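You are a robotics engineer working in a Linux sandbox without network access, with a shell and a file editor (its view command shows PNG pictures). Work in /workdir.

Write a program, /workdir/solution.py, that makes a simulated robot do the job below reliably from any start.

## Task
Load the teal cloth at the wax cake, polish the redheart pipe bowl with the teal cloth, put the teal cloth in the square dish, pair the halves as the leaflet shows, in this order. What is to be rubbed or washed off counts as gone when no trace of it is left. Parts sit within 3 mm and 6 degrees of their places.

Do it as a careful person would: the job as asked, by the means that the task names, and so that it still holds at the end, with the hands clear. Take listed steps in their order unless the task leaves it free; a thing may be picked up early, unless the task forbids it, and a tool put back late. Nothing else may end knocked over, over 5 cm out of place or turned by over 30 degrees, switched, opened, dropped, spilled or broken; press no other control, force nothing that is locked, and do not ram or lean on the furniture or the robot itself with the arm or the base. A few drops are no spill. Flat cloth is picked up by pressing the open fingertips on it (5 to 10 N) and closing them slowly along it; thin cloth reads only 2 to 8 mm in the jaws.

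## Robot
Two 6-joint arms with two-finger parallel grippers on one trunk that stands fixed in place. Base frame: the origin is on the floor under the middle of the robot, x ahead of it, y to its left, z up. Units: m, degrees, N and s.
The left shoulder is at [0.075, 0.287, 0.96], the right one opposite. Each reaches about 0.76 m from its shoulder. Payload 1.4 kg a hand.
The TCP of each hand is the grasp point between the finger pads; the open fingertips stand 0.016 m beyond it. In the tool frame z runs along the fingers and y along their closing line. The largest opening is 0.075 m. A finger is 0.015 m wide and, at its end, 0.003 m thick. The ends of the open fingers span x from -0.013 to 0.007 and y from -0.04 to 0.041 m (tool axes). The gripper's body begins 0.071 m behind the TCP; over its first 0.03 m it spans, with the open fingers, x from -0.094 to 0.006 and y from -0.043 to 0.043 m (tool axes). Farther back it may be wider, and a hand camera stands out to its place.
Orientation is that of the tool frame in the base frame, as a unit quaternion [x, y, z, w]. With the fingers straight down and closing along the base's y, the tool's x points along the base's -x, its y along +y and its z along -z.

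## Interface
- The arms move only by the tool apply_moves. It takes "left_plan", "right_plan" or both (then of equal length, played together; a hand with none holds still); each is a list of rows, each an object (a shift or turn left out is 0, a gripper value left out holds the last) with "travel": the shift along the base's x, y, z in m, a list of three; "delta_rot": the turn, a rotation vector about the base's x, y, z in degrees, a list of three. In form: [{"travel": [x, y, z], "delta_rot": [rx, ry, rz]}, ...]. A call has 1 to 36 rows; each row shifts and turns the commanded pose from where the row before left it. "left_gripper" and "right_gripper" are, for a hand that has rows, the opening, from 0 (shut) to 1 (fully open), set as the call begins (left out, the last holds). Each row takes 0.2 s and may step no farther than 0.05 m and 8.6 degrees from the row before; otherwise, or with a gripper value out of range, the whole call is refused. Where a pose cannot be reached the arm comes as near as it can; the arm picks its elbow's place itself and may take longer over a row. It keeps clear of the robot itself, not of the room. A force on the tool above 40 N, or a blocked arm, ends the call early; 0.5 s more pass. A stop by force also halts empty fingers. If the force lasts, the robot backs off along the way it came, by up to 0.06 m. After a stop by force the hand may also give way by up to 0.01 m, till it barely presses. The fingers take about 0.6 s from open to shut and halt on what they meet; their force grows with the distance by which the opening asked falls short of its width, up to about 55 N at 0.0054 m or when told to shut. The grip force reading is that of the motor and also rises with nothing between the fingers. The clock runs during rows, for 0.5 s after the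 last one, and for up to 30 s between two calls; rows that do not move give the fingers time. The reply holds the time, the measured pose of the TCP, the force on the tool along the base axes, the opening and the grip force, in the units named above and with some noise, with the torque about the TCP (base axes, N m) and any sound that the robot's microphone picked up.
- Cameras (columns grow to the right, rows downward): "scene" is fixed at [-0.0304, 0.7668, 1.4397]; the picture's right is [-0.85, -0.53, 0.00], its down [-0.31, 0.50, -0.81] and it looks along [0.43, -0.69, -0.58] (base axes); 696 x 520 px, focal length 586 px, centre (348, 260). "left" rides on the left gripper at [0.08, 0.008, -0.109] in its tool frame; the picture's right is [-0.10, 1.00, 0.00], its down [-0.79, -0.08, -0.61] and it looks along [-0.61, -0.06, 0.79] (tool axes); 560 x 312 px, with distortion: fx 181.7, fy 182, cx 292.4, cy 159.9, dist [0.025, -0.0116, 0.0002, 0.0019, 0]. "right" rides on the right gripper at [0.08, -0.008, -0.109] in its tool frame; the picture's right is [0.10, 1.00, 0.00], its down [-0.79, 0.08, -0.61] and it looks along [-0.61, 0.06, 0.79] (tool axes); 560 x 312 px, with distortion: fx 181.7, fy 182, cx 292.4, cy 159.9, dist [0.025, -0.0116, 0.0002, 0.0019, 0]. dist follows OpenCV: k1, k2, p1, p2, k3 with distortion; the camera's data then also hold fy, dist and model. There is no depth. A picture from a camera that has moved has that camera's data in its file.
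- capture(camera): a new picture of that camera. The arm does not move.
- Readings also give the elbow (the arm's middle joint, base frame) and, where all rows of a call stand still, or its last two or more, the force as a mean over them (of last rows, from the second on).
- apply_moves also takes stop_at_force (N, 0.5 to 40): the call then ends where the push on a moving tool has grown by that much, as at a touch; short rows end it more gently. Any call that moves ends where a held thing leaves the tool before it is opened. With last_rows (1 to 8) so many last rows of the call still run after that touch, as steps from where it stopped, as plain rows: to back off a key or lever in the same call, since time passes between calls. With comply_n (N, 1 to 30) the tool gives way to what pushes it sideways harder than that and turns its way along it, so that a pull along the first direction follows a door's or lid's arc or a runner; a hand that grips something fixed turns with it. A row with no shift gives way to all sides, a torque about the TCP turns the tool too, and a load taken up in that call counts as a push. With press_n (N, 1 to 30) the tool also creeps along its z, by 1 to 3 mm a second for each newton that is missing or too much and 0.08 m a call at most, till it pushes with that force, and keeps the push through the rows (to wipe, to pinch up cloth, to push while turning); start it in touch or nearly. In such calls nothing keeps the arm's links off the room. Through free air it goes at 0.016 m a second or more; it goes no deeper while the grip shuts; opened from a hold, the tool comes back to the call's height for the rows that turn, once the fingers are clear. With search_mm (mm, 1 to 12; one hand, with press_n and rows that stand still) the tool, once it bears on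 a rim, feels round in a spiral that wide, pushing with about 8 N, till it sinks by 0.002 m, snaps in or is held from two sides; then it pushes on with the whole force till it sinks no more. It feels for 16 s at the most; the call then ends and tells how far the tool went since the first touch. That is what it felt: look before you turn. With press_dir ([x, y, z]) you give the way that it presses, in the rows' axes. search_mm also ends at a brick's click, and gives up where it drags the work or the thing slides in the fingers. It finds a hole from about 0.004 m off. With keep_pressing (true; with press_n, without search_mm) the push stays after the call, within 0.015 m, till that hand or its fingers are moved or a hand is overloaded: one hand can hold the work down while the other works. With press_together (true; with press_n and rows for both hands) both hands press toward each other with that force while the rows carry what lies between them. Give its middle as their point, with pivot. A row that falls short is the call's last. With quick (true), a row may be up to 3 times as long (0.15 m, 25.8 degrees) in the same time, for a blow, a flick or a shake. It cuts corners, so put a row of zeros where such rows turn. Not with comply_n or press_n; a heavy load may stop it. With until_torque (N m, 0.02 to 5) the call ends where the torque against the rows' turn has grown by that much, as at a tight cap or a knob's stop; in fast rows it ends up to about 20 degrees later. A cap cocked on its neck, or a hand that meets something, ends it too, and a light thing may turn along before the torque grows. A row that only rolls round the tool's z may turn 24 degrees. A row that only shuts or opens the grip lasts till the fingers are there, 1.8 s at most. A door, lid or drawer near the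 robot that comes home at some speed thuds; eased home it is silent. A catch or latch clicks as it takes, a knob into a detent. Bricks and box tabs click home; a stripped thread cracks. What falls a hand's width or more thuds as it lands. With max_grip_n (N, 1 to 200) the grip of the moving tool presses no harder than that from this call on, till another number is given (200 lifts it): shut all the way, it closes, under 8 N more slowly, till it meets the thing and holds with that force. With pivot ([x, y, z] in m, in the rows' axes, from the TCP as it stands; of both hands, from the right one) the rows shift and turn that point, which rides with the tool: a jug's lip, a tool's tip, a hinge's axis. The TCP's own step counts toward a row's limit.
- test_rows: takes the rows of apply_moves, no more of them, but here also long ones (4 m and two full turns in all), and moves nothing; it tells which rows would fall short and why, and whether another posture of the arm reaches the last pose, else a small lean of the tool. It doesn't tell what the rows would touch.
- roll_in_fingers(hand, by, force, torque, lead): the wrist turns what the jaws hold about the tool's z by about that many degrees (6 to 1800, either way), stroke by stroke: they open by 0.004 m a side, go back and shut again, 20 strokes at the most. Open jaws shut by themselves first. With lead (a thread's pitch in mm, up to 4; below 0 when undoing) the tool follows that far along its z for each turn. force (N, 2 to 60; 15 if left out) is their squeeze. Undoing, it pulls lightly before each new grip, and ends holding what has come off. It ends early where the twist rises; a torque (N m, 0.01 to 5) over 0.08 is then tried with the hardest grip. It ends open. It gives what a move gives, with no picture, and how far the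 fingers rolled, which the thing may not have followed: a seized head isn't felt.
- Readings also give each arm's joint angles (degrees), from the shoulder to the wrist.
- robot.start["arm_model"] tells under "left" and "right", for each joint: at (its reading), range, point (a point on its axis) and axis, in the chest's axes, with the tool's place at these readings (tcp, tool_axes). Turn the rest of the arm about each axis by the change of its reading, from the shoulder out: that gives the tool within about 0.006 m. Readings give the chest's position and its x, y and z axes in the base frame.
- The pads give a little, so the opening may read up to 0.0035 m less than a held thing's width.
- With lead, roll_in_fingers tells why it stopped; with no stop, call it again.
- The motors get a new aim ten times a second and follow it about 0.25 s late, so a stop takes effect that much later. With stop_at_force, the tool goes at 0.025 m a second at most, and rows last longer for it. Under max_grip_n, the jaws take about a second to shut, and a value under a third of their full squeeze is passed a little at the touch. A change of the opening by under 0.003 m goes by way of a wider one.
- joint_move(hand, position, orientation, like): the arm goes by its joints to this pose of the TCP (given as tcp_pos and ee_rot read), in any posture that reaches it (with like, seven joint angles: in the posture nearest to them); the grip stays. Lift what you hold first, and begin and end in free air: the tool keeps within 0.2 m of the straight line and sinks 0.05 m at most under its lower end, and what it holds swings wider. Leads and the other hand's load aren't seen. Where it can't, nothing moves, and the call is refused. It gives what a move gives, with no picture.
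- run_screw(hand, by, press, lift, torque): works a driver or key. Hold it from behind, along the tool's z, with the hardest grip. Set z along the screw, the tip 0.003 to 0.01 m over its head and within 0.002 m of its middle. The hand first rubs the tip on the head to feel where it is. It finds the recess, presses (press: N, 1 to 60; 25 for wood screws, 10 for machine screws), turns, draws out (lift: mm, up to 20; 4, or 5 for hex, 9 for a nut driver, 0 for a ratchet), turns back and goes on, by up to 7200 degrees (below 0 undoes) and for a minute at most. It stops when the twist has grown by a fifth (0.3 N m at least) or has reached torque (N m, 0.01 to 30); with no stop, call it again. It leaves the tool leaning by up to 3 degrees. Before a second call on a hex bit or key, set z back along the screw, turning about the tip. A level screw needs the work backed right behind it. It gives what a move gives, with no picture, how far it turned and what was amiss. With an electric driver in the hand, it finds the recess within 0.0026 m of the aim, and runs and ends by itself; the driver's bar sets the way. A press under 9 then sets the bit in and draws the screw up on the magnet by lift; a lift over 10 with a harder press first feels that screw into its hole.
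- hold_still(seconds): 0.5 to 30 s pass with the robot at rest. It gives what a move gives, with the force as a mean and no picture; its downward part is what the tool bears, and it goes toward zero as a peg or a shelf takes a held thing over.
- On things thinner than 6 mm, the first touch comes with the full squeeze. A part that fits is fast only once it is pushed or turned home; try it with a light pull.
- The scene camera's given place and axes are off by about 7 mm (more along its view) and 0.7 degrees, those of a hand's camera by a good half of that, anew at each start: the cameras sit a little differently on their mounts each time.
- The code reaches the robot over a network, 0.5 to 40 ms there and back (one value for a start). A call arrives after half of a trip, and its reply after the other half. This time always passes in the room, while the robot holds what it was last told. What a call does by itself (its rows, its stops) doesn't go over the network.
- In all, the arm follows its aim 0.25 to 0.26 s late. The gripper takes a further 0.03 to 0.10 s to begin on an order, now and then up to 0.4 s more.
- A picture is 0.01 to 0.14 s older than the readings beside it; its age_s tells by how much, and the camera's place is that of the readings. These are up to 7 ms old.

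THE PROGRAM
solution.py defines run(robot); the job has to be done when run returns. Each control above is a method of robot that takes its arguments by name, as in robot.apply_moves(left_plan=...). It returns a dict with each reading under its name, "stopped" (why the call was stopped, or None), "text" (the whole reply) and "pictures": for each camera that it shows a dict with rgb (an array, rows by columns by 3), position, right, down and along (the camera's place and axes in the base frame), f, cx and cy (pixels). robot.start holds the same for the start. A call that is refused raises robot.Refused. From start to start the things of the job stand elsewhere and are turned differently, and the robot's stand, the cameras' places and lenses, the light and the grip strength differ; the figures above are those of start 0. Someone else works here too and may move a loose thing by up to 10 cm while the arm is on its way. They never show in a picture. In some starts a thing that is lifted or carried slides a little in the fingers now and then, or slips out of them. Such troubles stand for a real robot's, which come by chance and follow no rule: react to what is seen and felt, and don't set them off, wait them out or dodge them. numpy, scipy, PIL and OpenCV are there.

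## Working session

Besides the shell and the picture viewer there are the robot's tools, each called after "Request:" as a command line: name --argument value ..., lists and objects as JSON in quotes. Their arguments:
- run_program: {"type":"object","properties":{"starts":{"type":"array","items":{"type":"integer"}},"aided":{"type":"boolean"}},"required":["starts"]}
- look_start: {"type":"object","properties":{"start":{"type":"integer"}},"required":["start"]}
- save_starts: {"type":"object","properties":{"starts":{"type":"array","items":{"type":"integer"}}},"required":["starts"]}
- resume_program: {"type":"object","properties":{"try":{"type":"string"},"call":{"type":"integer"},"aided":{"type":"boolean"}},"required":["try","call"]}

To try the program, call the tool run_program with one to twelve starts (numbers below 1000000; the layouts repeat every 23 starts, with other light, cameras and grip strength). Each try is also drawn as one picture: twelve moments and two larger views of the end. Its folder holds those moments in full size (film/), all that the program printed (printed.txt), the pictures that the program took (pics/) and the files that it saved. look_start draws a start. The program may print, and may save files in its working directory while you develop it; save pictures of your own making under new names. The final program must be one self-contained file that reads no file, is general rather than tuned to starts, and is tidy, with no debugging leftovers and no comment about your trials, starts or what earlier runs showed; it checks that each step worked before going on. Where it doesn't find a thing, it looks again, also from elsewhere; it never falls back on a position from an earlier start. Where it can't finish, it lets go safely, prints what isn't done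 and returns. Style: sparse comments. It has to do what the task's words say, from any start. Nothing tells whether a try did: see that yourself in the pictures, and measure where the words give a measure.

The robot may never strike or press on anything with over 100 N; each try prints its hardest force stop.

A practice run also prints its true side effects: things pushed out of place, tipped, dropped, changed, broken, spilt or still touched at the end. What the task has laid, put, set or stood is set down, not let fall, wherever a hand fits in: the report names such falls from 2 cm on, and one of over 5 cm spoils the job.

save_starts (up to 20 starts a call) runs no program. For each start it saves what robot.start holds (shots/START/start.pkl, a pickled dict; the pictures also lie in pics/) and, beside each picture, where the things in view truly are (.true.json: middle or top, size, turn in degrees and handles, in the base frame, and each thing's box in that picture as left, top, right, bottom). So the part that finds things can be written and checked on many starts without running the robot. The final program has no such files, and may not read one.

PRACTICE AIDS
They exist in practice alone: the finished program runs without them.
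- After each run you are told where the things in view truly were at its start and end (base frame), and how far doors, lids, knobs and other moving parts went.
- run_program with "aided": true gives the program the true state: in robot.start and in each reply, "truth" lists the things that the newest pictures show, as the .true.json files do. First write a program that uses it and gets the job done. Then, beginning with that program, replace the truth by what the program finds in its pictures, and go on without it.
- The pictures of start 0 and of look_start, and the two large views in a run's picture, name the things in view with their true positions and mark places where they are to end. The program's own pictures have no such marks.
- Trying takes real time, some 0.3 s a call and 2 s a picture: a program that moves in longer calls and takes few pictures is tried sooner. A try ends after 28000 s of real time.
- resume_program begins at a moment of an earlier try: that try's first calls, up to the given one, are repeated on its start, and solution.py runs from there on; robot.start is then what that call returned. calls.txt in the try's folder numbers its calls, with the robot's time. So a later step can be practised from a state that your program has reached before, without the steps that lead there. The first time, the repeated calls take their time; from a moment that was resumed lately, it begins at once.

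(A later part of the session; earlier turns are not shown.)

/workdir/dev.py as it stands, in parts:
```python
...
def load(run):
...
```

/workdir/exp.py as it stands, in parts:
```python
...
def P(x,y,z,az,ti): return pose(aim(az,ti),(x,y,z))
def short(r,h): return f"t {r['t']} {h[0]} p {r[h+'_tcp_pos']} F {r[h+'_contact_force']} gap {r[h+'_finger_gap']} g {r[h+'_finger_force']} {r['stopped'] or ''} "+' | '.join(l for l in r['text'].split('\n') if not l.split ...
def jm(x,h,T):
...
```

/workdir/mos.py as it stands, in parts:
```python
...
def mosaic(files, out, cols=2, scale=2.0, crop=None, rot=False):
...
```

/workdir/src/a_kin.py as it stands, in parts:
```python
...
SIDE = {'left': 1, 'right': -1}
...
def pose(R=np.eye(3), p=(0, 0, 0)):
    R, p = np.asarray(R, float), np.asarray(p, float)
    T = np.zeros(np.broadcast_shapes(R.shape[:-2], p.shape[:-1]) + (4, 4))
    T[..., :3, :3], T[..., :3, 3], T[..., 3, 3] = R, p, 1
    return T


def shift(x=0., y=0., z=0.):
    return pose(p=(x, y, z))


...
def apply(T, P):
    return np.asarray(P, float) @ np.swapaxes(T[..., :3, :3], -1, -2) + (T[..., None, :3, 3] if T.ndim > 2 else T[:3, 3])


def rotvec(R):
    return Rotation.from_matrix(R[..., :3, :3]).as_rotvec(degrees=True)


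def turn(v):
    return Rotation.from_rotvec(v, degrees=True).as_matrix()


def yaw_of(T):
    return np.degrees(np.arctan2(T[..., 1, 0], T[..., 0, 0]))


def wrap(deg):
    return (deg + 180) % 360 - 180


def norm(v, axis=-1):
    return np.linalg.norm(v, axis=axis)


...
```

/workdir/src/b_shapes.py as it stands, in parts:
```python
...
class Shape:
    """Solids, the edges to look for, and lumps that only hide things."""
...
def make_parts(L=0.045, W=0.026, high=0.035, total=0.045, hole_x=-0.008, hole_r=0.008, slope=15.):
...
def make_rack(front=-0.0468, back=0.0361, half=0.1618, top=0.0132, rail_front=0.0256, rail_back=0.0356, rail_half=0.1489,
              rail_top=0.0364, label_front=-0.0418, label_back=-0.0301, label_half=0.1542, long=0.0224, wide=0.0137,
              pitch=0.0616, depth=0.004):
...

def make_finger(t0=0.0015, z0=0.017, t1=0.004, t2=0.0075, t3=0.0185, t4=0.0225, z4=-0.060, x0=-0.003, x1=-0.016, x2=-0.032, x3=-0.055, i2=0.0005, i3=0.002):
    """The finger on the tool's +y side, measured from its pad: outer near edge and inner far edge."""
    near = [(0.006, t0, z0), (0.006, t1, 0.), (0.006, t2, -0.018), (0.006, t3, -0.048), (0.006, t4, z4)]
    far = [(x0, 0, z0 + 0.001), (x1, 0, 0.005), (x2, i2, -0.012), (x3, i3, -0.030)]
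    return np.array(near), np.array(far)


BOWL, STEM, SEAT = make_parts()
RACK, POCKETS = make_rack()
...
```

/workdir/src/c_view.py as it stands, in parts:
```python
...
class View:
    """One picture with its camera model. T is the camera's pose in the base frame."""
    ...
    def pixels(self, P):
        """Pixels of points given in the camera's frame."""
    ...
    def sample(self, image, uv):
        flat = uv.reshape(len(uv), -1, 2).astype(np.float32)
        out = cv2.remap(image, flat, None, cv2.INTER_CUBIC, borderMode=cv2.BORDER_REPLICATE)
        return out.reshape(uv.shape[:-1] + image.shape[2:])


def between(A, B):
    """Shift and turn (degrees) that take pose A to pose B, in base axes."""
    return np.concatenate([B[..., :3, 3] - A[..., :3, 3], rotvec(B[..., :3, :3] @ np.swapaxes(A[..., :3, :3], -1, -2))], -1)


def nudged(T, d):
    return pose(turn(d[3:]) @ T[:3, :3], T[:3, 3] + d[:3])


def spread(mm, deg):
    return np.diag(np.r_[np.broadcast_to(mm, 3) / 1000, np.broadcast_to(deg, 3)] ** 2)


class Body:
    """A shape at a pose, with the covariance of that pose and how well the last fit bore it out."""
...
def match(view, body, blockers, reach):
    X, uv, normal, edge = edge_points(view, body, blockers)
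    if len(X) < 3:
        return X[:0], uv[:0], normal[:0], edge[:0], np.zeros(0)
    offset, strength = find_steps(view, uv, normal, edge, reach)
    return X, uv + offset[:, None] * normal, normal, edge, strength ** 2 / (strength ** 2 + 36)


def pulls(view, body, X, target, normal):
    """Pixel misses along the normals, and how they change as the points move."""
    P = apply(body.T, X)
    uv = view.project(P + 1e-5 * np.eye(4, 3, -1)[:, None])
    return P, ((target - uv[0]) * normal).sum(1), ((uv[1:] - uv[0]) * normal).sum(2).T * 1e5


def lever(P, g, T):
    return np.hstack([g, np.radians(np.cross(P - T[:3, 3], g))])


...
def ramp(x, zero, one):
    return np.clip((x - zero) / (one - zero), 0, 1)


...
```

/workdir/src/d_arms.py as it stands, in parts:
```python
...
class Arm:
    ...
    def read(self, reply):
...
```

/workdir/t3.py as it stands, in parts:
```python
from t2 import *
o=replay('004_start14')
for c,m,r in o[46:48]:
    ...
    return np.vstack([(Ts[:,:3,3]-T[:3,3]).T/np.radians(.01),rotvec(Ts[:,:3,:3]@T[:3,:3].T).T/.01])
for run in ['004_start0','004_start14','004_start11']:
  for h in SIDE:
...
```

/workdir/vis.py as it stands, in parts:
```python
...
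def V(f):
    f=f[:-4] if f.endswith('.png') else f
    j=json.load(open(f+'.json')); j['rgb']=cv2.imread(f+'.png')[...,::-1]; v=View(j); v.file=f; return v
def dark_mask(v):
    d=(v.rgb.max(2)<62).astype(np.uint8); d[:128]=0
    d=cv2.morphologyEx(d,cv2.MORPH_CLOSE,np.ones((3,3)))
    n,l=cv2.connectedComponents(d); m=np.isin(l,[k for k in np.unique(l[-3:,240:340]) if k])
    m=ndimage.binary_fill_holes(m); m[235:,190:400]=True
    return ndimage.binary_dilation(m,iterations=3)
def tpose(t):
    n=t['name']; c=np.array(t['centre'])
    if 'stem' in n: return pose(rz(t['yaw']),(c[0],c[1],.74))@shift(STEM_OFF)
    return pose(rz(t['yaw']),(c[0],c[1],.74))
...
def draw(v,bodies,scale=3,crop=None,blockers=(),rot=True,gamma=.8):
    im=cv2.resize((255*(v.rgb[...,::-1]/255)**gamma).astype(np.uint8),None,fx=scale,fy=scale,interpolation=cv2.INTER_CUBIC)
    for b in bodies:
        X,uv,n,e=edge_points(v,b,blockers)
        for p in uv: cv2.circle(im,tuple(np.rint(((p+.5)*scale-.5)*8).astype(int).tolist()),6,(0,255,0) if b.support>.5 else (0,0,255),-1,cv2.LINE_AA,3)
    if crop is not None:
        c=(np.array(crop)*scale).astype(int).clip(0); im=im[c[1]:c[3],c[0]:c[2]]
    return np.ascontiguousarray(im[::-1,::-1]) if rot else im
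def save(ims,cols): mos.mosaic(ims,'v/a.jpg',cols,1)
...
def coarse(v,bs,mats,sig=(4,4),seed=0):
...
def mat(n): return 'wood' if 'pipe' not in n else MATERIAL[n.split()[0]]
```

View /workdir/v/a.jpg

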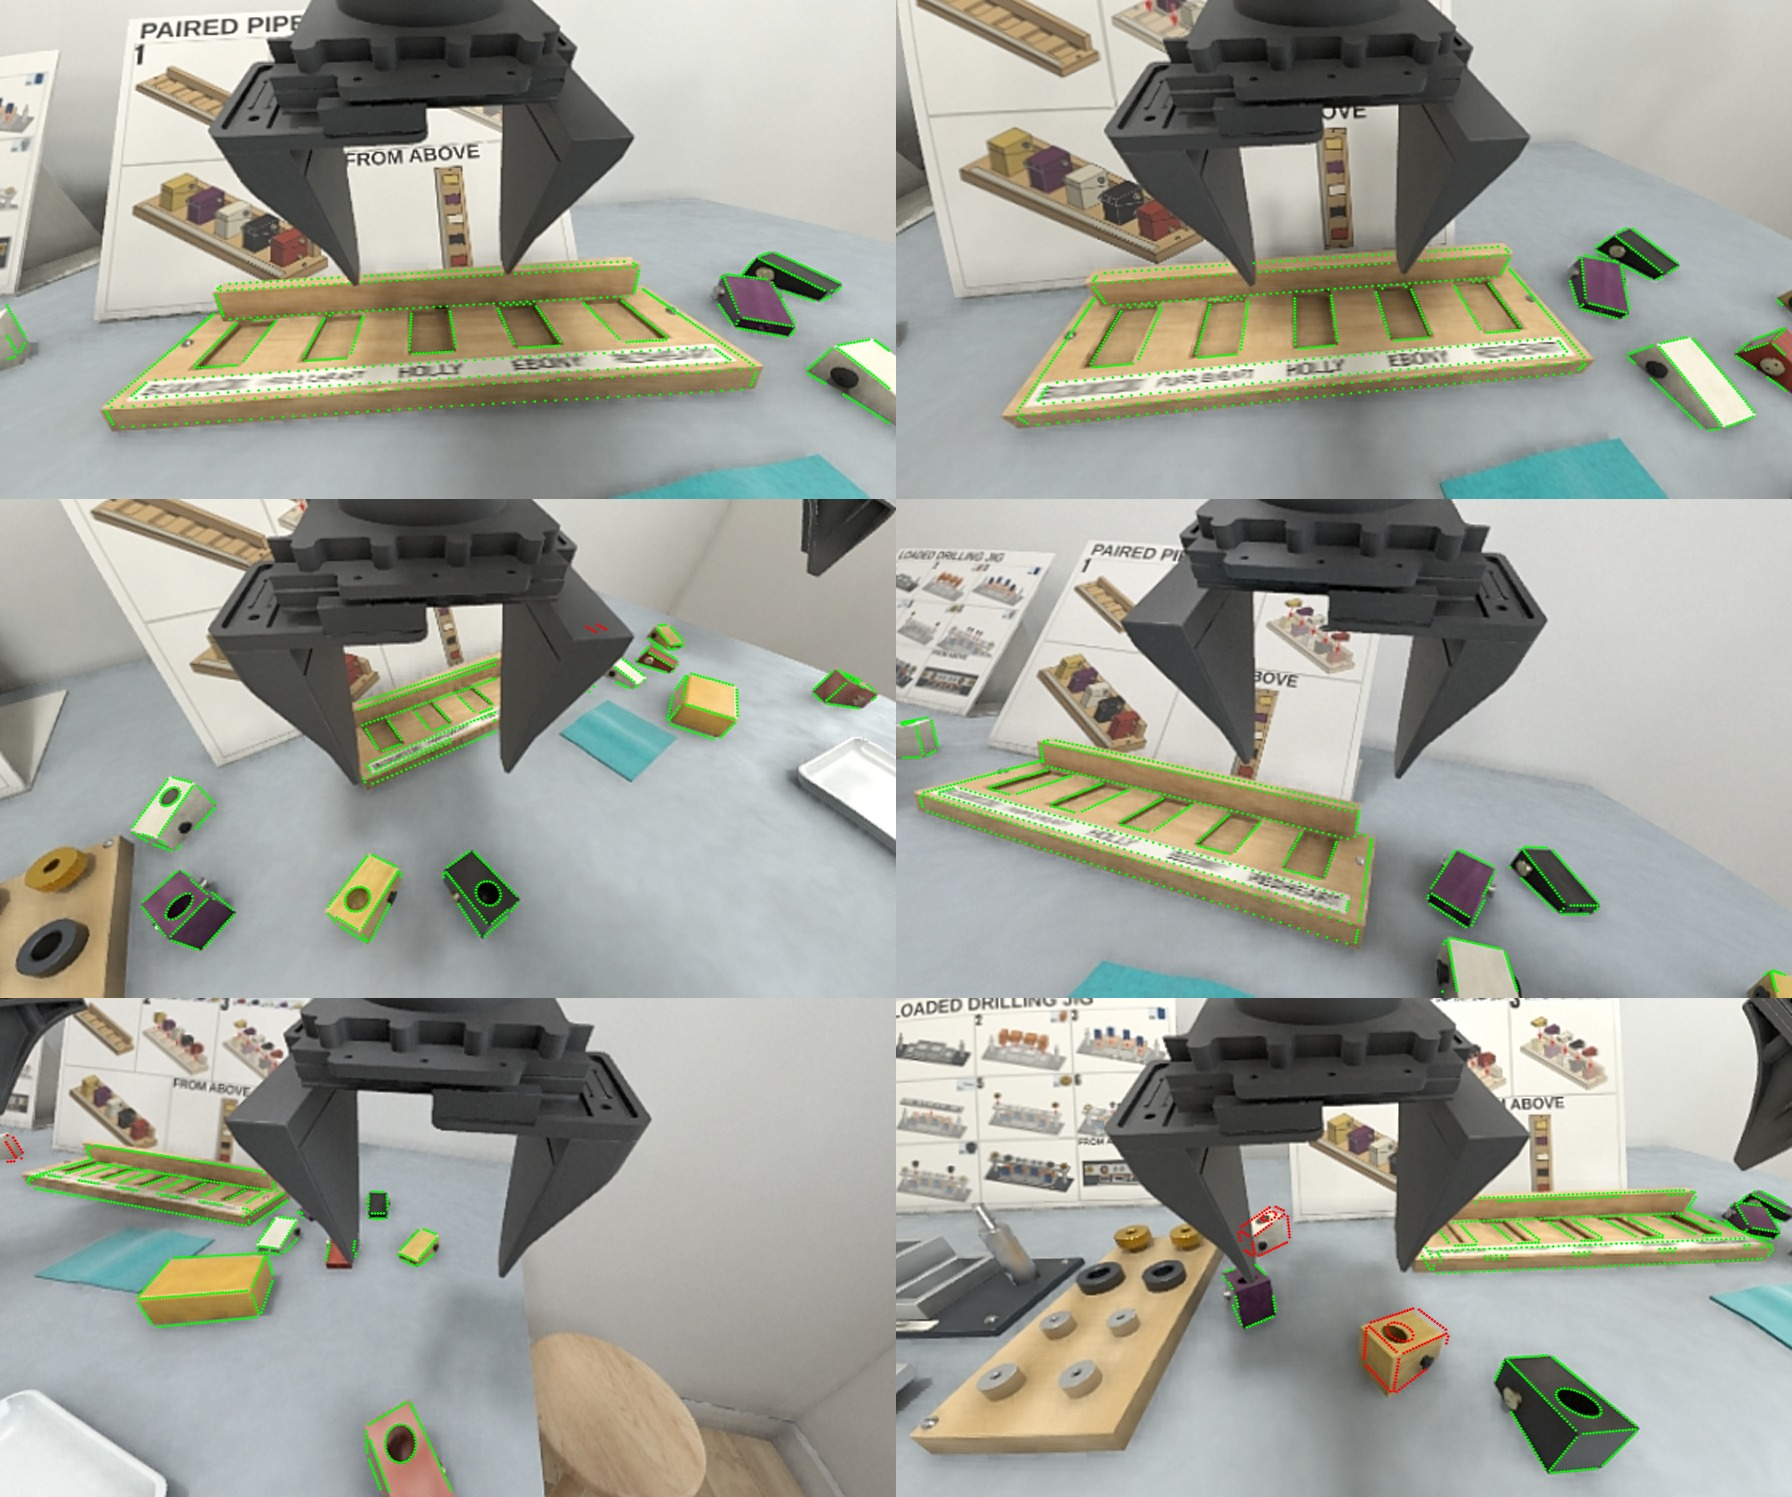

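```bash
cd /workdir && cat > bundle.py <<'E'
from vis import *
import inspect,pickle,sys
T,_=TR.load(0)
fs=sorted(glob.glob('runs/003_start0/pics/*t.png')+glob.glob('runs/004_start0/pics/*t.png'))
fs=[f for f in fs if '/000_' not in f]
df=lambda f:{k:p.default for k,p in inspect.signature(f).parameters.items()}
pp,rp=df(make_parts),df(make_rack); keys=list(pp)+list(rp); x=np.array(list(pp.values())+list(rp.values())); x0=x.copy()
def shapes(x):
    b,s,_=make_parts(*x[:len(pp)]); return dict(bowl=b,stem=s,rack=make_rack(*x[len(pp):])[0])
ns=[n for n in T if 'pipe' in n]+['rack']; kind=[n.split()[-1] for n in ns]
P0=[tpose(T[n]) for n in ns[:-1]]+[pose(rz(0),(.585,.109,.74))]; Ps=list(P0)
views=[]
for f in fs:
    v=V(f); v.hidden=dark_mask(v); v.T0=v.T; views.append(v)
def bodies(c=.01): S=shapes(x); return [Body(S[k],P,spread([c,c,.01],[.01,.01,c/2])) for k,P in zip(kind,Ps)]
def align(c):
  for v in views:
    best=None
    for seed in range(2):
        v.T=v.T0; bs=bodies(c); coarse(v,bs,[mat(n) for n in ns],seed=seed); fit(v,bs,spread(5,2),bs,(5,4,3,2)); sc=sum(b.seen*b.support for b in bs)/max(1,sum(b.seen for b in bs))
        if best is None or sc>best[0]: best=sc,v.T
    v.sc,v.T=best
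for outer in range(2):
  align(1.5 if outer==0 else .3); use=[v for v in views if v.sc>.55]; print(len(use),len(views),np.array([v.sc for v in views]))
  for it in range(8):
    S=shapes(x); dS=[shapes(x+1e-5*np.eye(len(x))[k]) for k in range(len(x))]
    dE={k:np.array([(d[k].edges[:,:2]-S[k].edges[:,:2])/1e-5 for d in dS]) for k in S}
    n=len(x)+3*len(ns)+1+6*len(use); H=np.zeros((n,n)); b=np.zeros(n); o=len(x); oc=o+3*len(ns)+1
    sg=np.array([3. if k=='slope' else .004 for k in keys]); H[range(o),range(o)]+=1/sg**2; b[:o]+=(x0-x)/sg**2
    off=0 if outer==0 and it==0 else off
    for k in range(len(ns)):
        sig=np.array([.0004,.0004,.35]) if kind[k]!='rack' else np.array([.02,.02,4]); J=np.zeros((3,n)); J[range(3),o+3*k+np.arange(3)]=1
        if kind[k]=='stem': J[:2,oc-1]=-P0[k][:2,0]
        r=between(Ps[k],P0[k]@shift(off*(kind[k]=='stem')))[[0,1,5]]; H+=J.T@(J/sig[:,None]**2); b+=J.T@(r/sig**2)
    tot=[]
    for i,v in enumerate(use):
        c=np.arange(oc+6*i,oc+6*i+6); H[np.ix_(c,c)]+=inv(spread(15,5)); b[c]+=inv(spread(15,5))@between(v.T,v.T0)
        bs=bodies()
        for k,bd in enumerate(bs):
            X,tg,nm,e,tr=match(v,bd,bs,3 if it<3 else 2)
            if len(X)<12: continue
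            P,m,g=pulls(v,bd,X,tg,nm); w=tr/(1+(m/(1.6 if it<3 else .8))**2)**2; w/=.16+np.bincount(e,w)[e]*.15**2; tot+=list(m)
            A,B=bd.shape.edges[e,0],bd.shape.edges[e,1]; s=(norm(X-A)/norm(B-A))[:,None]
            dX=dE[kind[k]][:,e,0]*(1-s)+dE[kind[k]][:,e,1]*s
            J=np.hstack([np.einsum('knc,nc->nk',dX,g@bd.T[:3,:3]),lever(P,g,bd.T)[:,[0,1,5]],-lever(P,g,v.T)]); at=np.r_[0:o,o+3*k:o+3*k+3,c]
            H[np.ix_(at,at)]+=J.T@(J*w[:,None]); b[at]+=J.T@(w*m)
    C=inv(H); d=C@b; x=x+d[:o]; off+=d[oc-1]
    for k in range(len(ns)): e=d[o+3*k:o+3*k+3]; Ps[k]=nudged(Ps[k],np.r_[e[:2],0,0,0,e[2]])
    for i,v in enumerate(use): v.T=nudged(v.T,d[oc+6*i:oc+6*i+6])
  print(np.median(np.abs(tot)),{k:f'{a*(1 if k=="slope" else 1e3):.2f}' for k,a in zip(keys,x)},'off',off*1e3,Ps[-1][:2,3]*1e3,yaw_of(Ps[-1]))
print(np.array([between(a@shift(off*(k=='stem')),b)[[0,1,5]]*[1e3,1e3,1] for a,b,k in zip(P0,Ps,kind)]).T)
pickle.dump([(v.file,v.T0,v.T) for v in use],open('v/cams0.pkl','wb'))
E
time python3 bundle.py
```

```text
45 52 [0.82 0.66 0.73 0.76 0.69 0.38 0.82 0.   0.8  0.87 0.46 0.77 0.42 0.83 0.86 0.6  0.62 0.39 0.91 0.63 0.64 0.71 0.72 0.72 0.77 0.8  0.85 0.61 0.82 0.76 0.79 0.77 0.64 0.81 0.55 0.7  0.79 0.74 0.73
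 0.71 0.39 0.76 0.77 0.62 0.85 0.76 0.76 0.58 0.8  0.63 0.78 0.66]
0.16321717947332343 {'L': '44.70', 'W': '25.76', 'high': '34.81', 'total': '43.46', 'hole_x': '-7.44', 'hole_r': '7.69', 'slope': '15.34', 'front': '-46.71', 'back': '37.22', 'half': '164.73', 'top': '14.86', 'rail_front': '24.81', 'rail_back': '37.35', 'rail_half': '149.36', 'rail_top': '39.51', 'label_front': '-42.74', 'label_back': '-29.01', 'label_half': '155.06', 'long': '22.60', 'wide': '13.82', 'pitch': '61.83', 'depth': '4.00'} off 1.426603274993929 [584.09 109.79] 0.03578327188898141
47 52 [0.89 0.89 0.91 0.9  0.82 0.37 0.96 0.   0.91 0.9  0.42 0.87 0.57 0.87 0.9  0.69 0.73 0.35 0.94 0.59 0.72 0.85 0.8  0.84 0.87 0.89 0.91 0.69 0.92 0.83 0.86 0.81 0.75 0.92 0.64 0.72 0.91 0.81 0.86
 0.84 0.31 0.86 0.62 0.84 0.91 0.89 0.87 0.82 0.9  0.57 0.9  0.78]
0.1590516641687403 {'L': '44.72', 'W': '25.75', 'high': '34.75', 'total': '43.41', 'hole_x': '-7.48', 'hole_r': '7.69', 'slope': '15.36', 'front': '-46.75', 'back': '37.30', 'half': '164.90', 'top': '14.98', 'rail_front': '24.80', 'rail_back': '37.41', 'rail_half': '149.54', 'rail_top': '39.67', 'label_front': '-42.75', 'label_back': '-29.09', 'label_half': '155.34', 'long': '22.61', 'wide': '13.75', 'pitch': '61.89', 'depth': '4.00'} off 1.4426112799476571 [584.12 109.91] 0.007375854203244065
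[[ 0.13  0.42  0.17 -0.28  0.38 -0.38 -0.32  0.29  0.09 -0.37 -0.88]
 [ 0.21  0.13 -0.27 -0.46 -0.12 -0.1   0.31  0.62 -0.37  0.11  0.91]
 [ 0.34 -0.44 -0.2   0.15 -0.39 -0.02  0.23  0.1   0.42 -0.17  0.01]]
real	1m12.686s
user	1m11.495s
sys	0m2.742s
```

```bash
cd /workdir && cat > errm.py <<'E'
from vis import *
import pickle
from scipy.optimize import least_squares
D=pickle.load(open('v/cams0.pkl','rb')); _,st=TR.load(0)
for h in SIDE:
    s=SIDE[h]; Tt=pose(Rotation.from_quat(st[h+'_ee_rot']).as_matrix(),st[h+'_tcp_pos']); M=inv(Tt)@View(st['pictures'][h]).T
    d=[x for x in D if h in x[0]]; A=np.array([x[1] for x in d]); B=np.array([x[2] for x in d]); q=ik(s,A@inv(M))
    print(h,M[:3].round(4).tolist())
    for x,qq,a,b in zip(d,q,A,B): print(x[0][5:8],x[0][-13:-5].split('/')[-1][:3],qq.round().astype(int),(ik(s,b@inv(M))-qq).round(1))
    def res(x):
        m=M@pose(turn(x[9:12]),x[6:9]/1000); T=fk(s,q+x[:6])@m
        return np.r_[(between(T,B)*[1e3,1e3,1e3,4,4,4]).ravel(),x[6:9]/4,x[9:12]/.4]
    r=least_squares(res,np.zeros(12),loss='soft_l1'); print(r.x); print(np.median(np.abs(r.fun[:-6].reshape(-1,6)),0)/[1,1,1,4,4,4])
E
python3 errm.py
```

```text
left [[-0.096, -0.7866, -0.61, 0.0803], [0.9954, -0.075, -0.0599, 0.0087], [0.0014, -0.6129, 0.7902, -0.1093]]
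003 002 [-28  24  82  66   1   9] [ 0.4  0.  -0.7  1.9  0.5  0.8]
003 004 [-12  55  58  52   2  10] [ 0.1  0.2 -1.1  2.2  0.3  1. ]
003 007 [-22  70  29  66   5  20] [ 0.4 -0.2 -0.1  1.5  0.4  0.8]
003 009 [-30  70  30  56   5  15] [ 0.4 -0.6  0.9  1.2  0.3  0.9]
003 011 [-14  30  93  20   8  11] [ 0.1 -0.2  0.3  1.3  0.1  1.1]
003 016 [-21  49  60  25   8   9] [ 0.6 -1.3  1.4  1.5  0.4  0.9]
003 021 [ 0 38 75 67  1  1] [ 0.2  0.5 -1.4  1.7  0.3  1.1]
003 023 [ -3  38  92  48   1 -52] [ 0.7  0.4 -1.9  2.4 -0.   1. ]
003 028 [ 0 41 86 56  1  1] [ 0.4  0.3 -1.3  1.6  0.4  1.2]
003 030 [ 14  60  54  65   1 -13] [ 0.1 -2.3  3.6 -2.2 -0.3  1.1]
003 033 [ 20  23 116  24  -6 -18] [-0.1  0.1 -0.7  1.8 -0.   1.5]
003 035 [ 10   4 106  70  -1 -11] [ 0.7  0.5 -1.3  1.3 -0.2  0.7]
004 003 [ 19   5  99  77   1 -19] [ 0.3  0.6 -1.2  1.4 -0.2  1.2]
004 055 [-1 32 80 69  1  2] [ 0.2  0.5 -1.5  1.6  0.4  1.1]
004 058 [ -8  32  88  53  -3 -20] [ 0.7  0.4 -1.2  2.1  0.3  1.1]
004 061 [-12  39  88  31   6  14] [ 0.4 -0.4  0.   1.5  0.2  0.9]
004 065 [-25  47  78  25  15  23] [-0.2 -1.3  2.1  0.3  1.1  1.8]
004 068 [-25  43  66  63   4  16] [ 0.5  0.2 -0.6  1.7  0.8  0.9]
004 071 [ -8  43  76  55  -7 -50] [ 0.5  0.8 -2.2  2.6  0.1  1.2]
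004 078 [  8  23 113  22  -2  -6] [ 0.4 -0.  -0.4  1.8  0.2  1.6]
004 081 [  7  21 112  49  -1 -25] [ 0.6  0.7 -1.5  1.4 -0.4  1.1]
004 086 [ 10   8 115  56  -1 -11] [ 0.2  0.5 -1.3  1.5 -0.2  0.8]
004 090 [ 10   8 115  56  -1 -11] [ 0.3  0.4 -1.2  1.4 -0.2  0.8]
004 093 [ 10   8 116  56  -1 -11] [ 0.3  0.3 -1.2  1.5 -0.2  0.8]
[ 0.09  0.5  -0.02  0.99 -0.12  1.19  2.31  4.1  -2.63 -0.44  0.37  0.17]
[0.85 1.34 0.98 0.25 0.28 0.26]
right [[0.099, -0.7874, -0.6084, 0.0792], [0.9951, 0.0789, 0.0597, -0.0078], [0.001, -0.6113, 0.7914, -0.1088]]
003 037 [ -2  13 107  60   0   2] [ 0.8 -3.   2.6 -1.4 -1.5  4.3]
003 040 [ -2  23 118  38   0   2] [ 0.8 -2.7  3.  -2.2 -1.5  4.3]
003 045 [ -6  24 120  37   0 -38] [ 1.6 -2.6  2.7 -1.8 -1.5  4. ]
003 047 [ -9  19 127  35   0 -79] [ 3.7  0.1 -2.9  4.4 -1.4 -0.4]
003 050 [ -2  24 119  36   0   0] [ 0.8 -2.7  2.9 -2.3 -1.5  4. ]
003 052 [  7  20 128  35   1  81] [ 0.4 -1.8  1.3 -1.4 -1.5  4.4]
003 055 [14 42 74 64  1 -3] [ 1.  -3.   4.1 -3.  -1.8  4.1]
003 057 [14 52 68 51  1  2] [ 0.9 -3.3  5.6 -4.  -1.9  4.1]
003 059 [ 22  59  55  51  -3 -15] [ 1.2 -3.4  6.  -4.  -2.   4.1]
003 062 [ 34  74  22  80  -2 -15] [ 1.4 -7.1 13.6 -8.4 -2.5  3.7]
004 004 [-20   6  99  75   0  20] [-0.2 -3.   2.5 -1.5 -1.2  5.3]
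004 056 [ 7 25 86 67  0 -6] [ 1.  -3.   3.2 -2.2 -1.8  4.1]
004 059 [ 7 29 88 53  1 11] [ 0.8 -2.8  3.3 -2.2 -2.1  4. ]
004 062 [ -4  28 100  51   0 -35] [ 1.5 -2.8  3.4 -2.3 -1.6  4.2]
004 066 [  5  29 103  50   0  53] [ 0.4 -2.3  2.5 -2.2 -1.5  4.1]
004 069 [  0  14 118  30   1   1] [ 1.2 -2.9  3.2 -2.1 -1.7  4.5]
004 072 [ 6 34 96 29 -1 -5] [ 0.8 -2.6  3.8 -2.7 -1.7  4.3]
004 076 [33 50 58 61  2 16] [ 1.3 -2.9  4.7 -3.6 -2.6  3.8]
004 079 [ 32  50  70  27 -14 -22] [ 1.7 -2.1  3.9 -2.6 -2.5  4.1]
004 082 [ 36  50  56  43  -9 -15] [ 1.5 -2.5  4.4 -3.1 -3.1  3.6]
004 087 [-10   8 115  56  -1   9] [ 0.8 -3.1  2.7 -1.7 -1.6  4.5]
004 091 [-10   8 115  56  -1   9] [ 0.9 -3.   2.8 -2.1 -1.5  4.5]
004 094 [-10   8 115  56  -1   9] [ 0.8 -3.   2.6 -1.6 -1.6  4.5]
[ 0.98 -0.9   1.51 -2.25 -1.35  4.15  0.79 -2.74 -7.93 -0.1  -0.35 -0.26]
[0.57 0.78 0.72 0.23 0.18 0.22]
```

```bash
cd /workdir
python3 - <<'E'
from vis import *
names=set()
for s in range(23):
    T,st=TR.load(s); names|=set(T)
    o=[]
    for n,t in T.items():
        if 'pipe' in n:
            c=np.array(t['centre'][:2]); d=[c-[.06,.3],c-[.06,-.3]]; d=min(d,key=norm)
            if norm(d)>.61: o.append(f"{n.split()[0][:3]}{n.split()[-1][0].upper()} r{norm(d):.3f} ({c[0]:.2f},{c[1]:.2f}) rel{wrap(t['yaw']-np.degrees(np.arctan2(d[1],d[0]))):.0f}")
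    print(s,T['teal cloth']['centre'][:2] if 'teal cloth' in T else None,'; '.join(o))
print(names-{n for n in names if 'pipe' in n})
mos.mosaic([f'shots/{s}/pics/000_scene.png' for s in (2,11,12,19,20,22)],'v/a.jpg',3,1.15,(0,80,520,520))
E
```

```text
0 [0.455, 0.002] 
1 [0.505, -0.048] purS r0.634 (0.68,-0.14) rel-4
2 [0.505, -0.098] holB r0.687 (0.75,0.26) rel15; eboS r0.625 (0.69,-0.30) rel-25
3 [0.455, 0.002] eboS r0.645 (0.68,-0.13) rel10
4 [0.455, -0.048] 
5 [0.455, -0.098] 
6 [0.505, -0.148] holB r0.654 (0.71,0.23) rel-64; eboS r0.641 (0.70,-0.37) rel-15
7 [0.455, 0.002] 
8 [0.455, -0.098] eboS r0.629 (0.69,-0.31) rel11
9 [0.455, -0.098] holB r0.642 (0.70,0.33) rel-51; eboS r0.623 (0.68,-0.26) rel-11
10 [0.455, -0.098] eboS r0.622 (0.68,-0.31) rel5
11 [0.505, -0.098] boxB r0.716 (0.77,0.24) rel27
12 [0.505, 0.052] purS r0.734 (0.74,0.02) rel21; redS r0.664 (0.69,-0.09) rel-18
13 [0.455, -0.048] 
14 [0.455, -0.148] 
15 [0.455, -0.098] eboS r0.634 (0.69,-0.24) rel-44
16 [0.455, -0.098] eboS r0.641 (0.70,-0.28) rel-26
17 [0.455, -0.048] 
18 [0.455, -0.048] purS r0.623 (0.65,-0.09) rel-23; eboS r0.619 (0.67,-0.21) rel-26
19 [0.455, 0.002] holB r0.712 (0.77,0.35) rel175
20 [0.505, -0.148] eboS r0.665 (0.72,-0.26) rel2
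21 [0.505, -0.048] purS r0.620 (0.66,-0.14) rel-14; eboS r0.635 (0.69,-0.26) rel-3
22 [0.455, -0.048] boxB r0.667 (0.72,0.24) rel-168
{'wax cake', 'small drill bush', 'teal cloth', 'square dish'}
```

View /workdir/v/a.jpg

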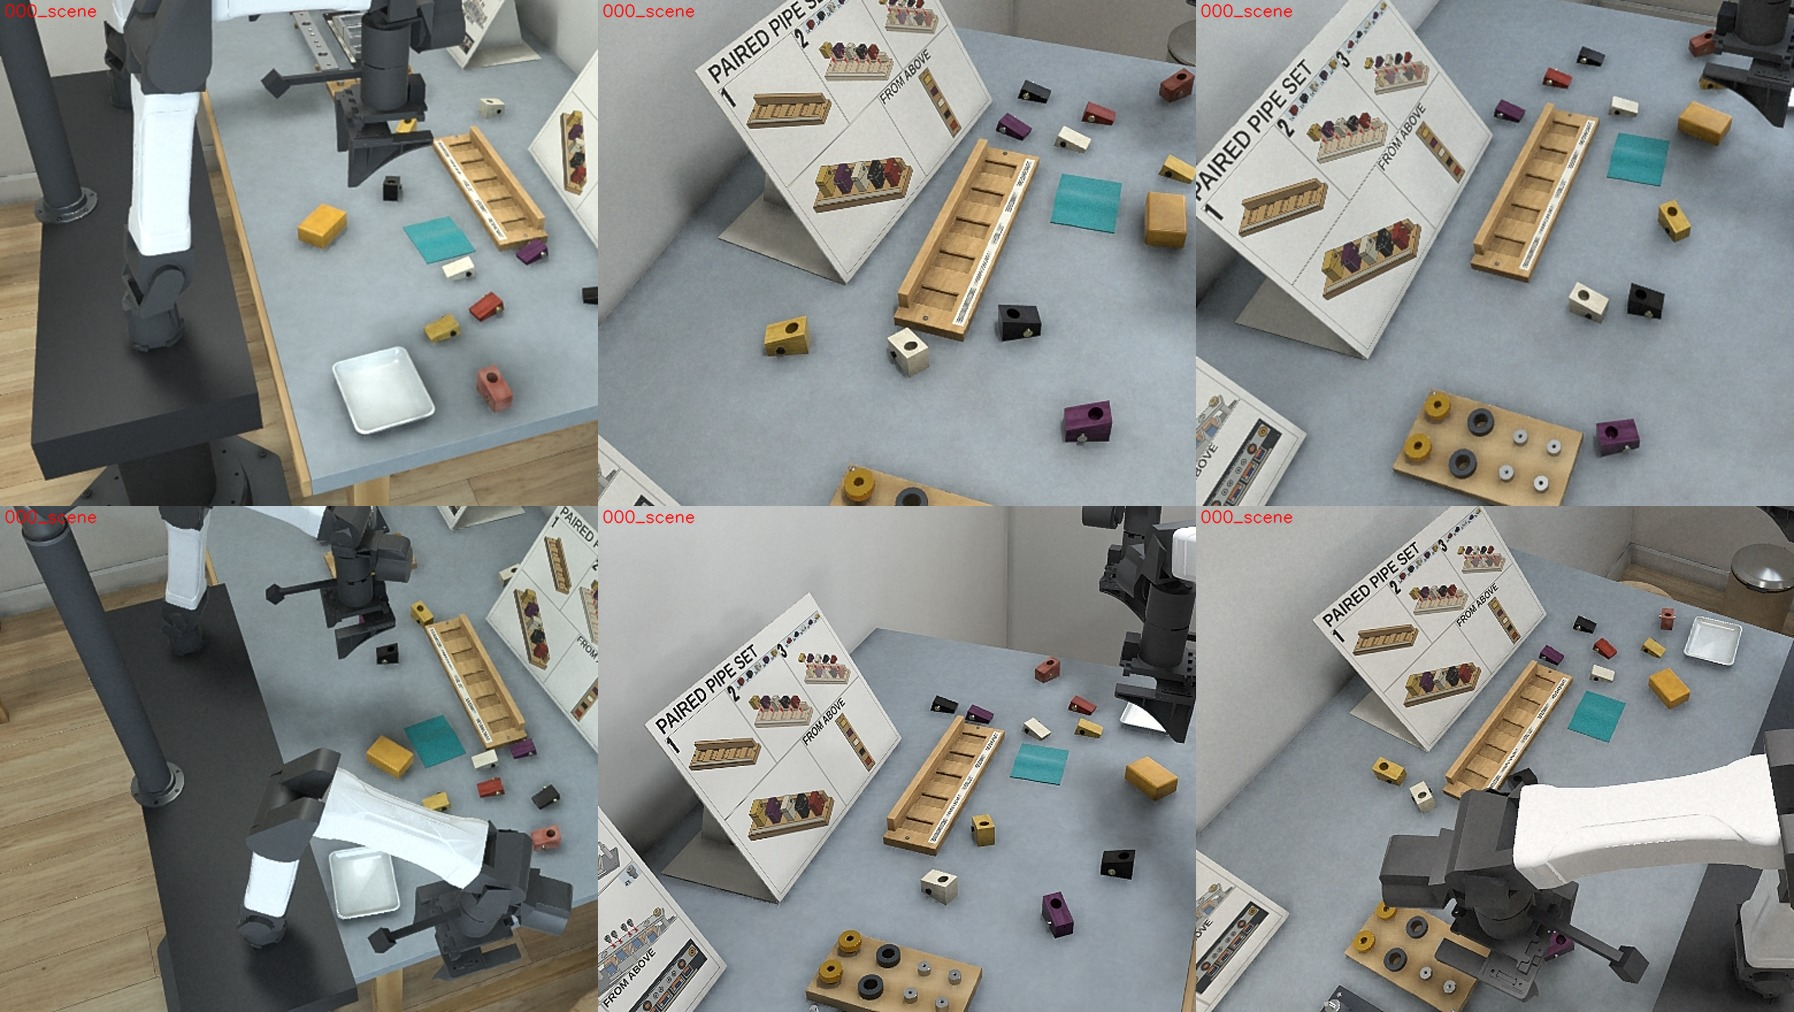

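```bash
cd /workdir && cat > fing.py <<'E'
from vis import *
import inspect
rd=lambda r,h: pose(Rotation.from_quat(r[h+'_ee_rot']).as_matrix(),r[h+'_tcp_pos'])
groups=[]; allM={'left':[],'right':[]}
for s in range(23):
    _,st=TR.load(s)
    for h in SIDE:
        v=View(st['pictures'][h]); v.T=inv(rd(st,h))@v.T; v.gap=st[h+'_finger_gap']; groups.append([v]); allM[h].append(v.T)
for h in SIDE: A=np.array(allM[h]); print(h,A[:,:3,3].mean(0)*1e3,A[:,:3,3].std(0)*1e3,rotvec(A@inv(A[0])).std(0))
for run in ['004_start0','004_start11','004_start14']:
    log=dev.load(run)
    for h in SIDE:
        g=[]; Ms=[]
        for n,k,r in log[1:]:
            if h+'_finger_gap' in r: last=r
            if h in r.get('pictures',{}):
                v=View(dev.pic(r['pictures'][h])); v.T=inv(rd(last,h))@v.T; v.gap=last[h+'_finger_gap']; Ms.append(v.T[:3,3]); v.T=allM[h][int(run[9:])]
                if .02<v.gap<.07 or len(g)<3: g.append(v)
        groups.append(g); print(run,h,np.std(Ms,0)*1e3,len(g))
df={k:p.default for k,p in inspect.signature(make_finger).parameters.items()}; keys=list(df); x0=np.array(list(df.values())); x=x0.copy()
def shape(x,gap):
    marks=[]
    for line in make_finger(*x):
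        for s in (1,-1):
            P=(line+[0,gap/2,0])*[1,s,1]; marks+=[[a,b,(1,0,0),(1,0,0)] for a,b in zip(P,P[1:])]
    return Shape([],marks)
for g in groups:
    v=g[0]; v.T0=v.T; dark=cv2.GaussianBlur(ramp(np.log(v.rgb.mean(2)+6),4.6,4.0),(0,0),1)
    b=Body(shape(x,v.gap),np.eye(4)); near,far=make_finger(*x); 
    def pts(dy,L): P=np.vstack([a+np.linspace(0,1,6)[:,None]*(b-a) for a,b in zip(L,L[1:])])+[0,v.gap/2+dy,0]; return np.vstack([P,P*[1,-1,1]])
    P=np.vstack([pts(-.0012,near),pts(.0012,far),pts(.0015,near),pts(-.0015,far)]); W=np.repeat([1,1,-1,-1],[48,36,48,36])
    rng=np.random.default_rng(0); mean=np.zeros(6); S=spread(4,.4); C=S
    for it in range(8):
        d=rng.multivariate_normal(mean,C,400); T=pose(turn(d[:,3:])@v.T[:3,:3],v.T[:3,3]+d[:,:3]); sc=v.sample(dark,v.pixels(apply(inv(T),P)))@W-.5*(d**2/np.diag(S)).sum(1)
        e=d[np.argsort(-sc)[:30]]; mean=e.mean(0); C=np.cov(e.T)*1.3+.15*C
    for w in g: w.T=nudged(v.T0,mean)
o=len(x)
for it in range(10):
    n=o+6*len(groups); H=np.zeros((n,n)); b=np.zeros(n); H[range(o),range(o)]+=1/.003**2; b[:o]+=(x0-x)/.003**2; tot=[]
    for i,g in enumerate(groups):
        c=np.arange(o+6*i,o+6*i+6); I=inv(spread(4,.4)); H[np.ix_(c,c)]+=I; b[c]+=I@between(g[0].T,g[0].T0)
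        for v in g:
            bd=Body(shape(x,v.gap),np.eye(4)); dE=np.array([(shape(x+1e-5*e,v.gap).edges-bd.shape.edges)[:,:2]/1e-5 for e in np.eye(o)])
            X,tg,nm,e,tr=match(v,bd,(),3 if it<5 else 2); P,m,gg=pulls(v,bd,X,tg,nm); w=tr/(1+(m/(1.6 if it<5 else .8))**2)**2; w/=.16+np.bincount(e,w)[e]*.15**2; tot+=list(m)
            A,B=bd.shape.edges[e,0],bd.shape.edges[e,1]; s=(norm(X-A)/norm(B-A))[:,None]
            J=np.hstack([np.einsum('knc,nc->nk',dE[:,e,0]*(1-s)+dE[:,e,1]*s,gg),-lever(P,gg,v.T)]); at=np.r_[0:o,c]
            H[np.ix_(at,at)]+=J.T@(J*w[:,None]); b[at]+=J.T@(w*m)
    C=inv(H); d=C@b; x=x+d[:o]
    for i,g in enumerate(groups):
        for v in g: v.T=nudged(v.T,d[o+6*i:o+6*i+6])
print(np.median(np.abs(tot)),{k:f'{a*1e3:.2f}+-{s*1e3:.2f}' for k,a,s in zip(keys,x,np.sqrt(np.diag(C)))})
E_=np.array([between(g[0].T0,g[0].T) for g in groups])*[1e3,1e3,1e3,1,1,1]; print(E_.mean(0),E_.std(0),E_[:2],E_[46:48])
ims=[]
for v in [groups[0][0],groups[29][0],groups[46][-1],groups[49][-2]]:
    b=Body(shape(x,v.gap),np.eye(4)); b.support=1; ims.append(draw(v,[b],2.6,(140,120,450,260),gamma=.6))
save(ims,2)
E
time python3 fing.py
```

```text
left [  79.97    7.8  -109.49] [0.75 0.77 0.17] [0.08 0.07 0.06]
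right [  80.05   -7.93 -108.81] [0.64 0.71 0.24] [0.06 0.06 0.06]
004_start0 left [0.33 0.33 0.2 ] 5
004_start0 right [0.23 0.54 0.22] 5
004_start11 left [0.43 0.32 0.27] 5
004_start11 right [0.28 0.53 0.25] 5
004_start14 left [0.32 0.36 0.3 ] 5
004_start14 right [0.21 0.33 0.32] 5
0.10402864961598453 {'t0': '2.39+-0.28', 'z0': '11.09+-1.62', 't1': '4.26+-0.06', 't2': '7.72+-0.07', 't3': '20.54+-0.09', 't4': '24.69+-1.03', 'z4': '-59.20+-2.82', 'x0': '0.87+-2.52', 'x1': '-10.57+-0.22', 'x2': '-24.87+-0.37', 'x3': '-42.18+-0.48', 'i2': '0.46+-0.07', 'i3': '1.88+-0.10'}
[ 0.53 -0.03 -6.07 -0.11 -0.02 -0.02] [3.35 2.26 4.3  0.23 0.25 0.17] [[ 2.05  1.31 -9.3   0.07 -0.3  -0.17]
 [ 5.78 -1.53 -8.45  0.05 -0.14 -0.19]] [[ 2.32  0.24 -9.37 -0.12 -0.39 -0.54]
 [ 5.62 -2.24 -8.46 -0.06 -0.1  -0.44]]
real	0m4.998s
user	0m5.404s
sys	0m0.629s
```

View /workdir/v/a.jpg

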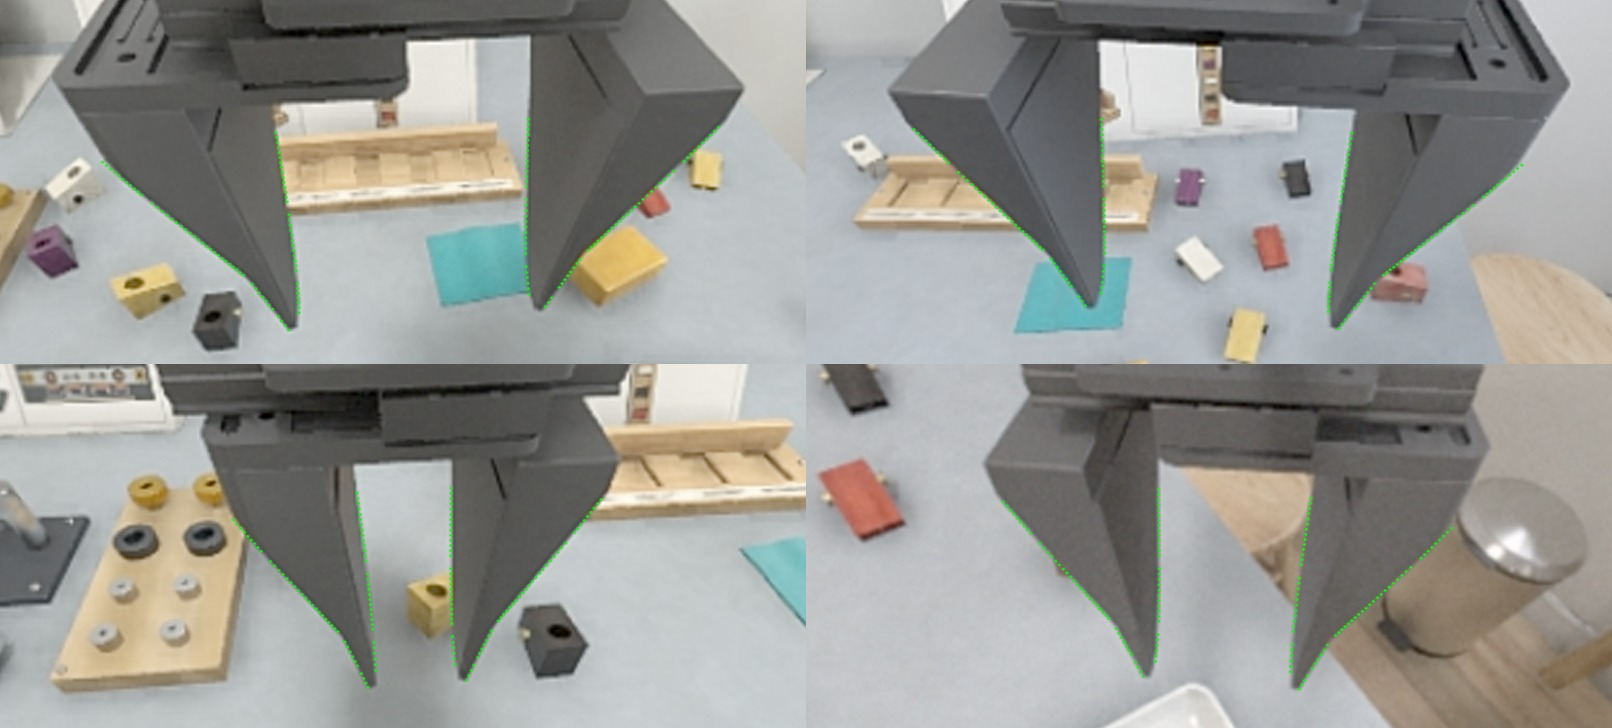

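```bash
cd /workdir && python3 - <<'E'
s=open('src/b_shapes.py').read()
i=s.index("def make_finger"); j=s.index("BOWL, STEM, SEAT =")
s=s[:i]+'''def make_finger(t0=0.0015, z0=0.016, t1=0.004, t2=0.0075, t3=0.0185, t4=0.0225, x1=-0.016, x2=-0.032, x3=-0.055, i1=0., i2=0.0005, i3=0.002, zs=-0.061, zb=-0.072, xs=0.006, xb=0.0):
    """The finger on the tool's +y side, measured from its pad: outer near edge and inner far edge."""
    near = [(0.006, t0, z0), (0.006, t1, 0.), (0.006, t2, -0.015), (0.006, t3, -0.046), (0.006, t4, -0.058)]
    far = [(-0.003, 0, 0.016), (x1, i1, 0.005), (x2, i2, -0.012), (x3, i3, -0.030)]
    return np.array(near), np.array(far), (xs, zs), (xb, zb)


'''+s[j:]
open('src/b_shapes.py','w').write(s)
s=open('fing.py').read()
s=s.replace("def shape(x,gap):\n    marks=[]\n    for line in make_finger(*x):","def shape(x,gap,side):\n    near,far,sl,bo=make_finger(*x); N=(1,0,0)\n    marks=[[(sl[0],side*(gap/2-.004),sl[1]),(sl[0],side*(gap/2-.030),sl[1]),N,N]]\n    if gap>.07: marks+=[[(bo[0],-side*.003,bo[1]),(bo[0],-side*.017,bo[1]),N,N]]\n    marks+=[[(.006,s*(gap/2-.0001),near[0,2]),(.006,s*(gap/2+.0013),near[0,2]),N,N] for s in (1,-1)]\n    for line in (near,far):")
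s=s.replace("v.gap)","v.gap,v.side)").replace("v.gap=","v.side=SIDE[h]; v.gap=").replace("near,far=make_finger(*x); \n","near,far=make_finger(*x)[:2]\n").replace("3 if it<5 else 2","[6,6,5,4,3,3,2,2,2,2][it]").replace("(1.6 if it<5 else .8)","(3 if it<3 else 1.6 if it<6 else .8)")
s=s.replace("H[range(o),range(o)]+=1/.003**2; b[:o]+=(x0-x)/.003**2","H[range(o),range(o)]+=1/.005**2; b[:o]+=(x0-x)/.005**2")
open('fing.py','w').write(s)
E
python3 fing.py | tail -4
```

```text
0.15551318972454492 {'t0': '2.87+-0.05', 'z0': '14.26+-0.16', 't1': '5.01+-0.05', 't2': '8.35+-0.07', 't3': '21.74+-0.08', 't4': '25.18+-0.07', 'x1': '-14.40+-0.36', 'x2': '-29.36+-0.35', 'x3': '-46.28+-0.45', 'i1': '0.05+-0.07', 'i2': '0.82+-0.07', 'i3': '2.13+-0.09', 'zs': '-66.05+-0.43', 'zb': '-78.62+-0.31', 'xs': '8.96+-0.67', 'xb': '8.24+-0.67'}
[ 0.38 -0.06 -1.37 -0.09  0.05 -0.05] [3.3  2.36 4.18 0.28 0.28 0.19] [[ 1.84  1.38 -4.82  0.11 -0.15 -0.19]
 [ 5.45 -2.36 -3.79 -0.08  0.   -0.47]] [[ 1.97  0.51 -4.84 -0.04 -0.19 -0.47]
 [ 5.31 -2.59 -3.82 -0.12  0.06 -0.56]]
```

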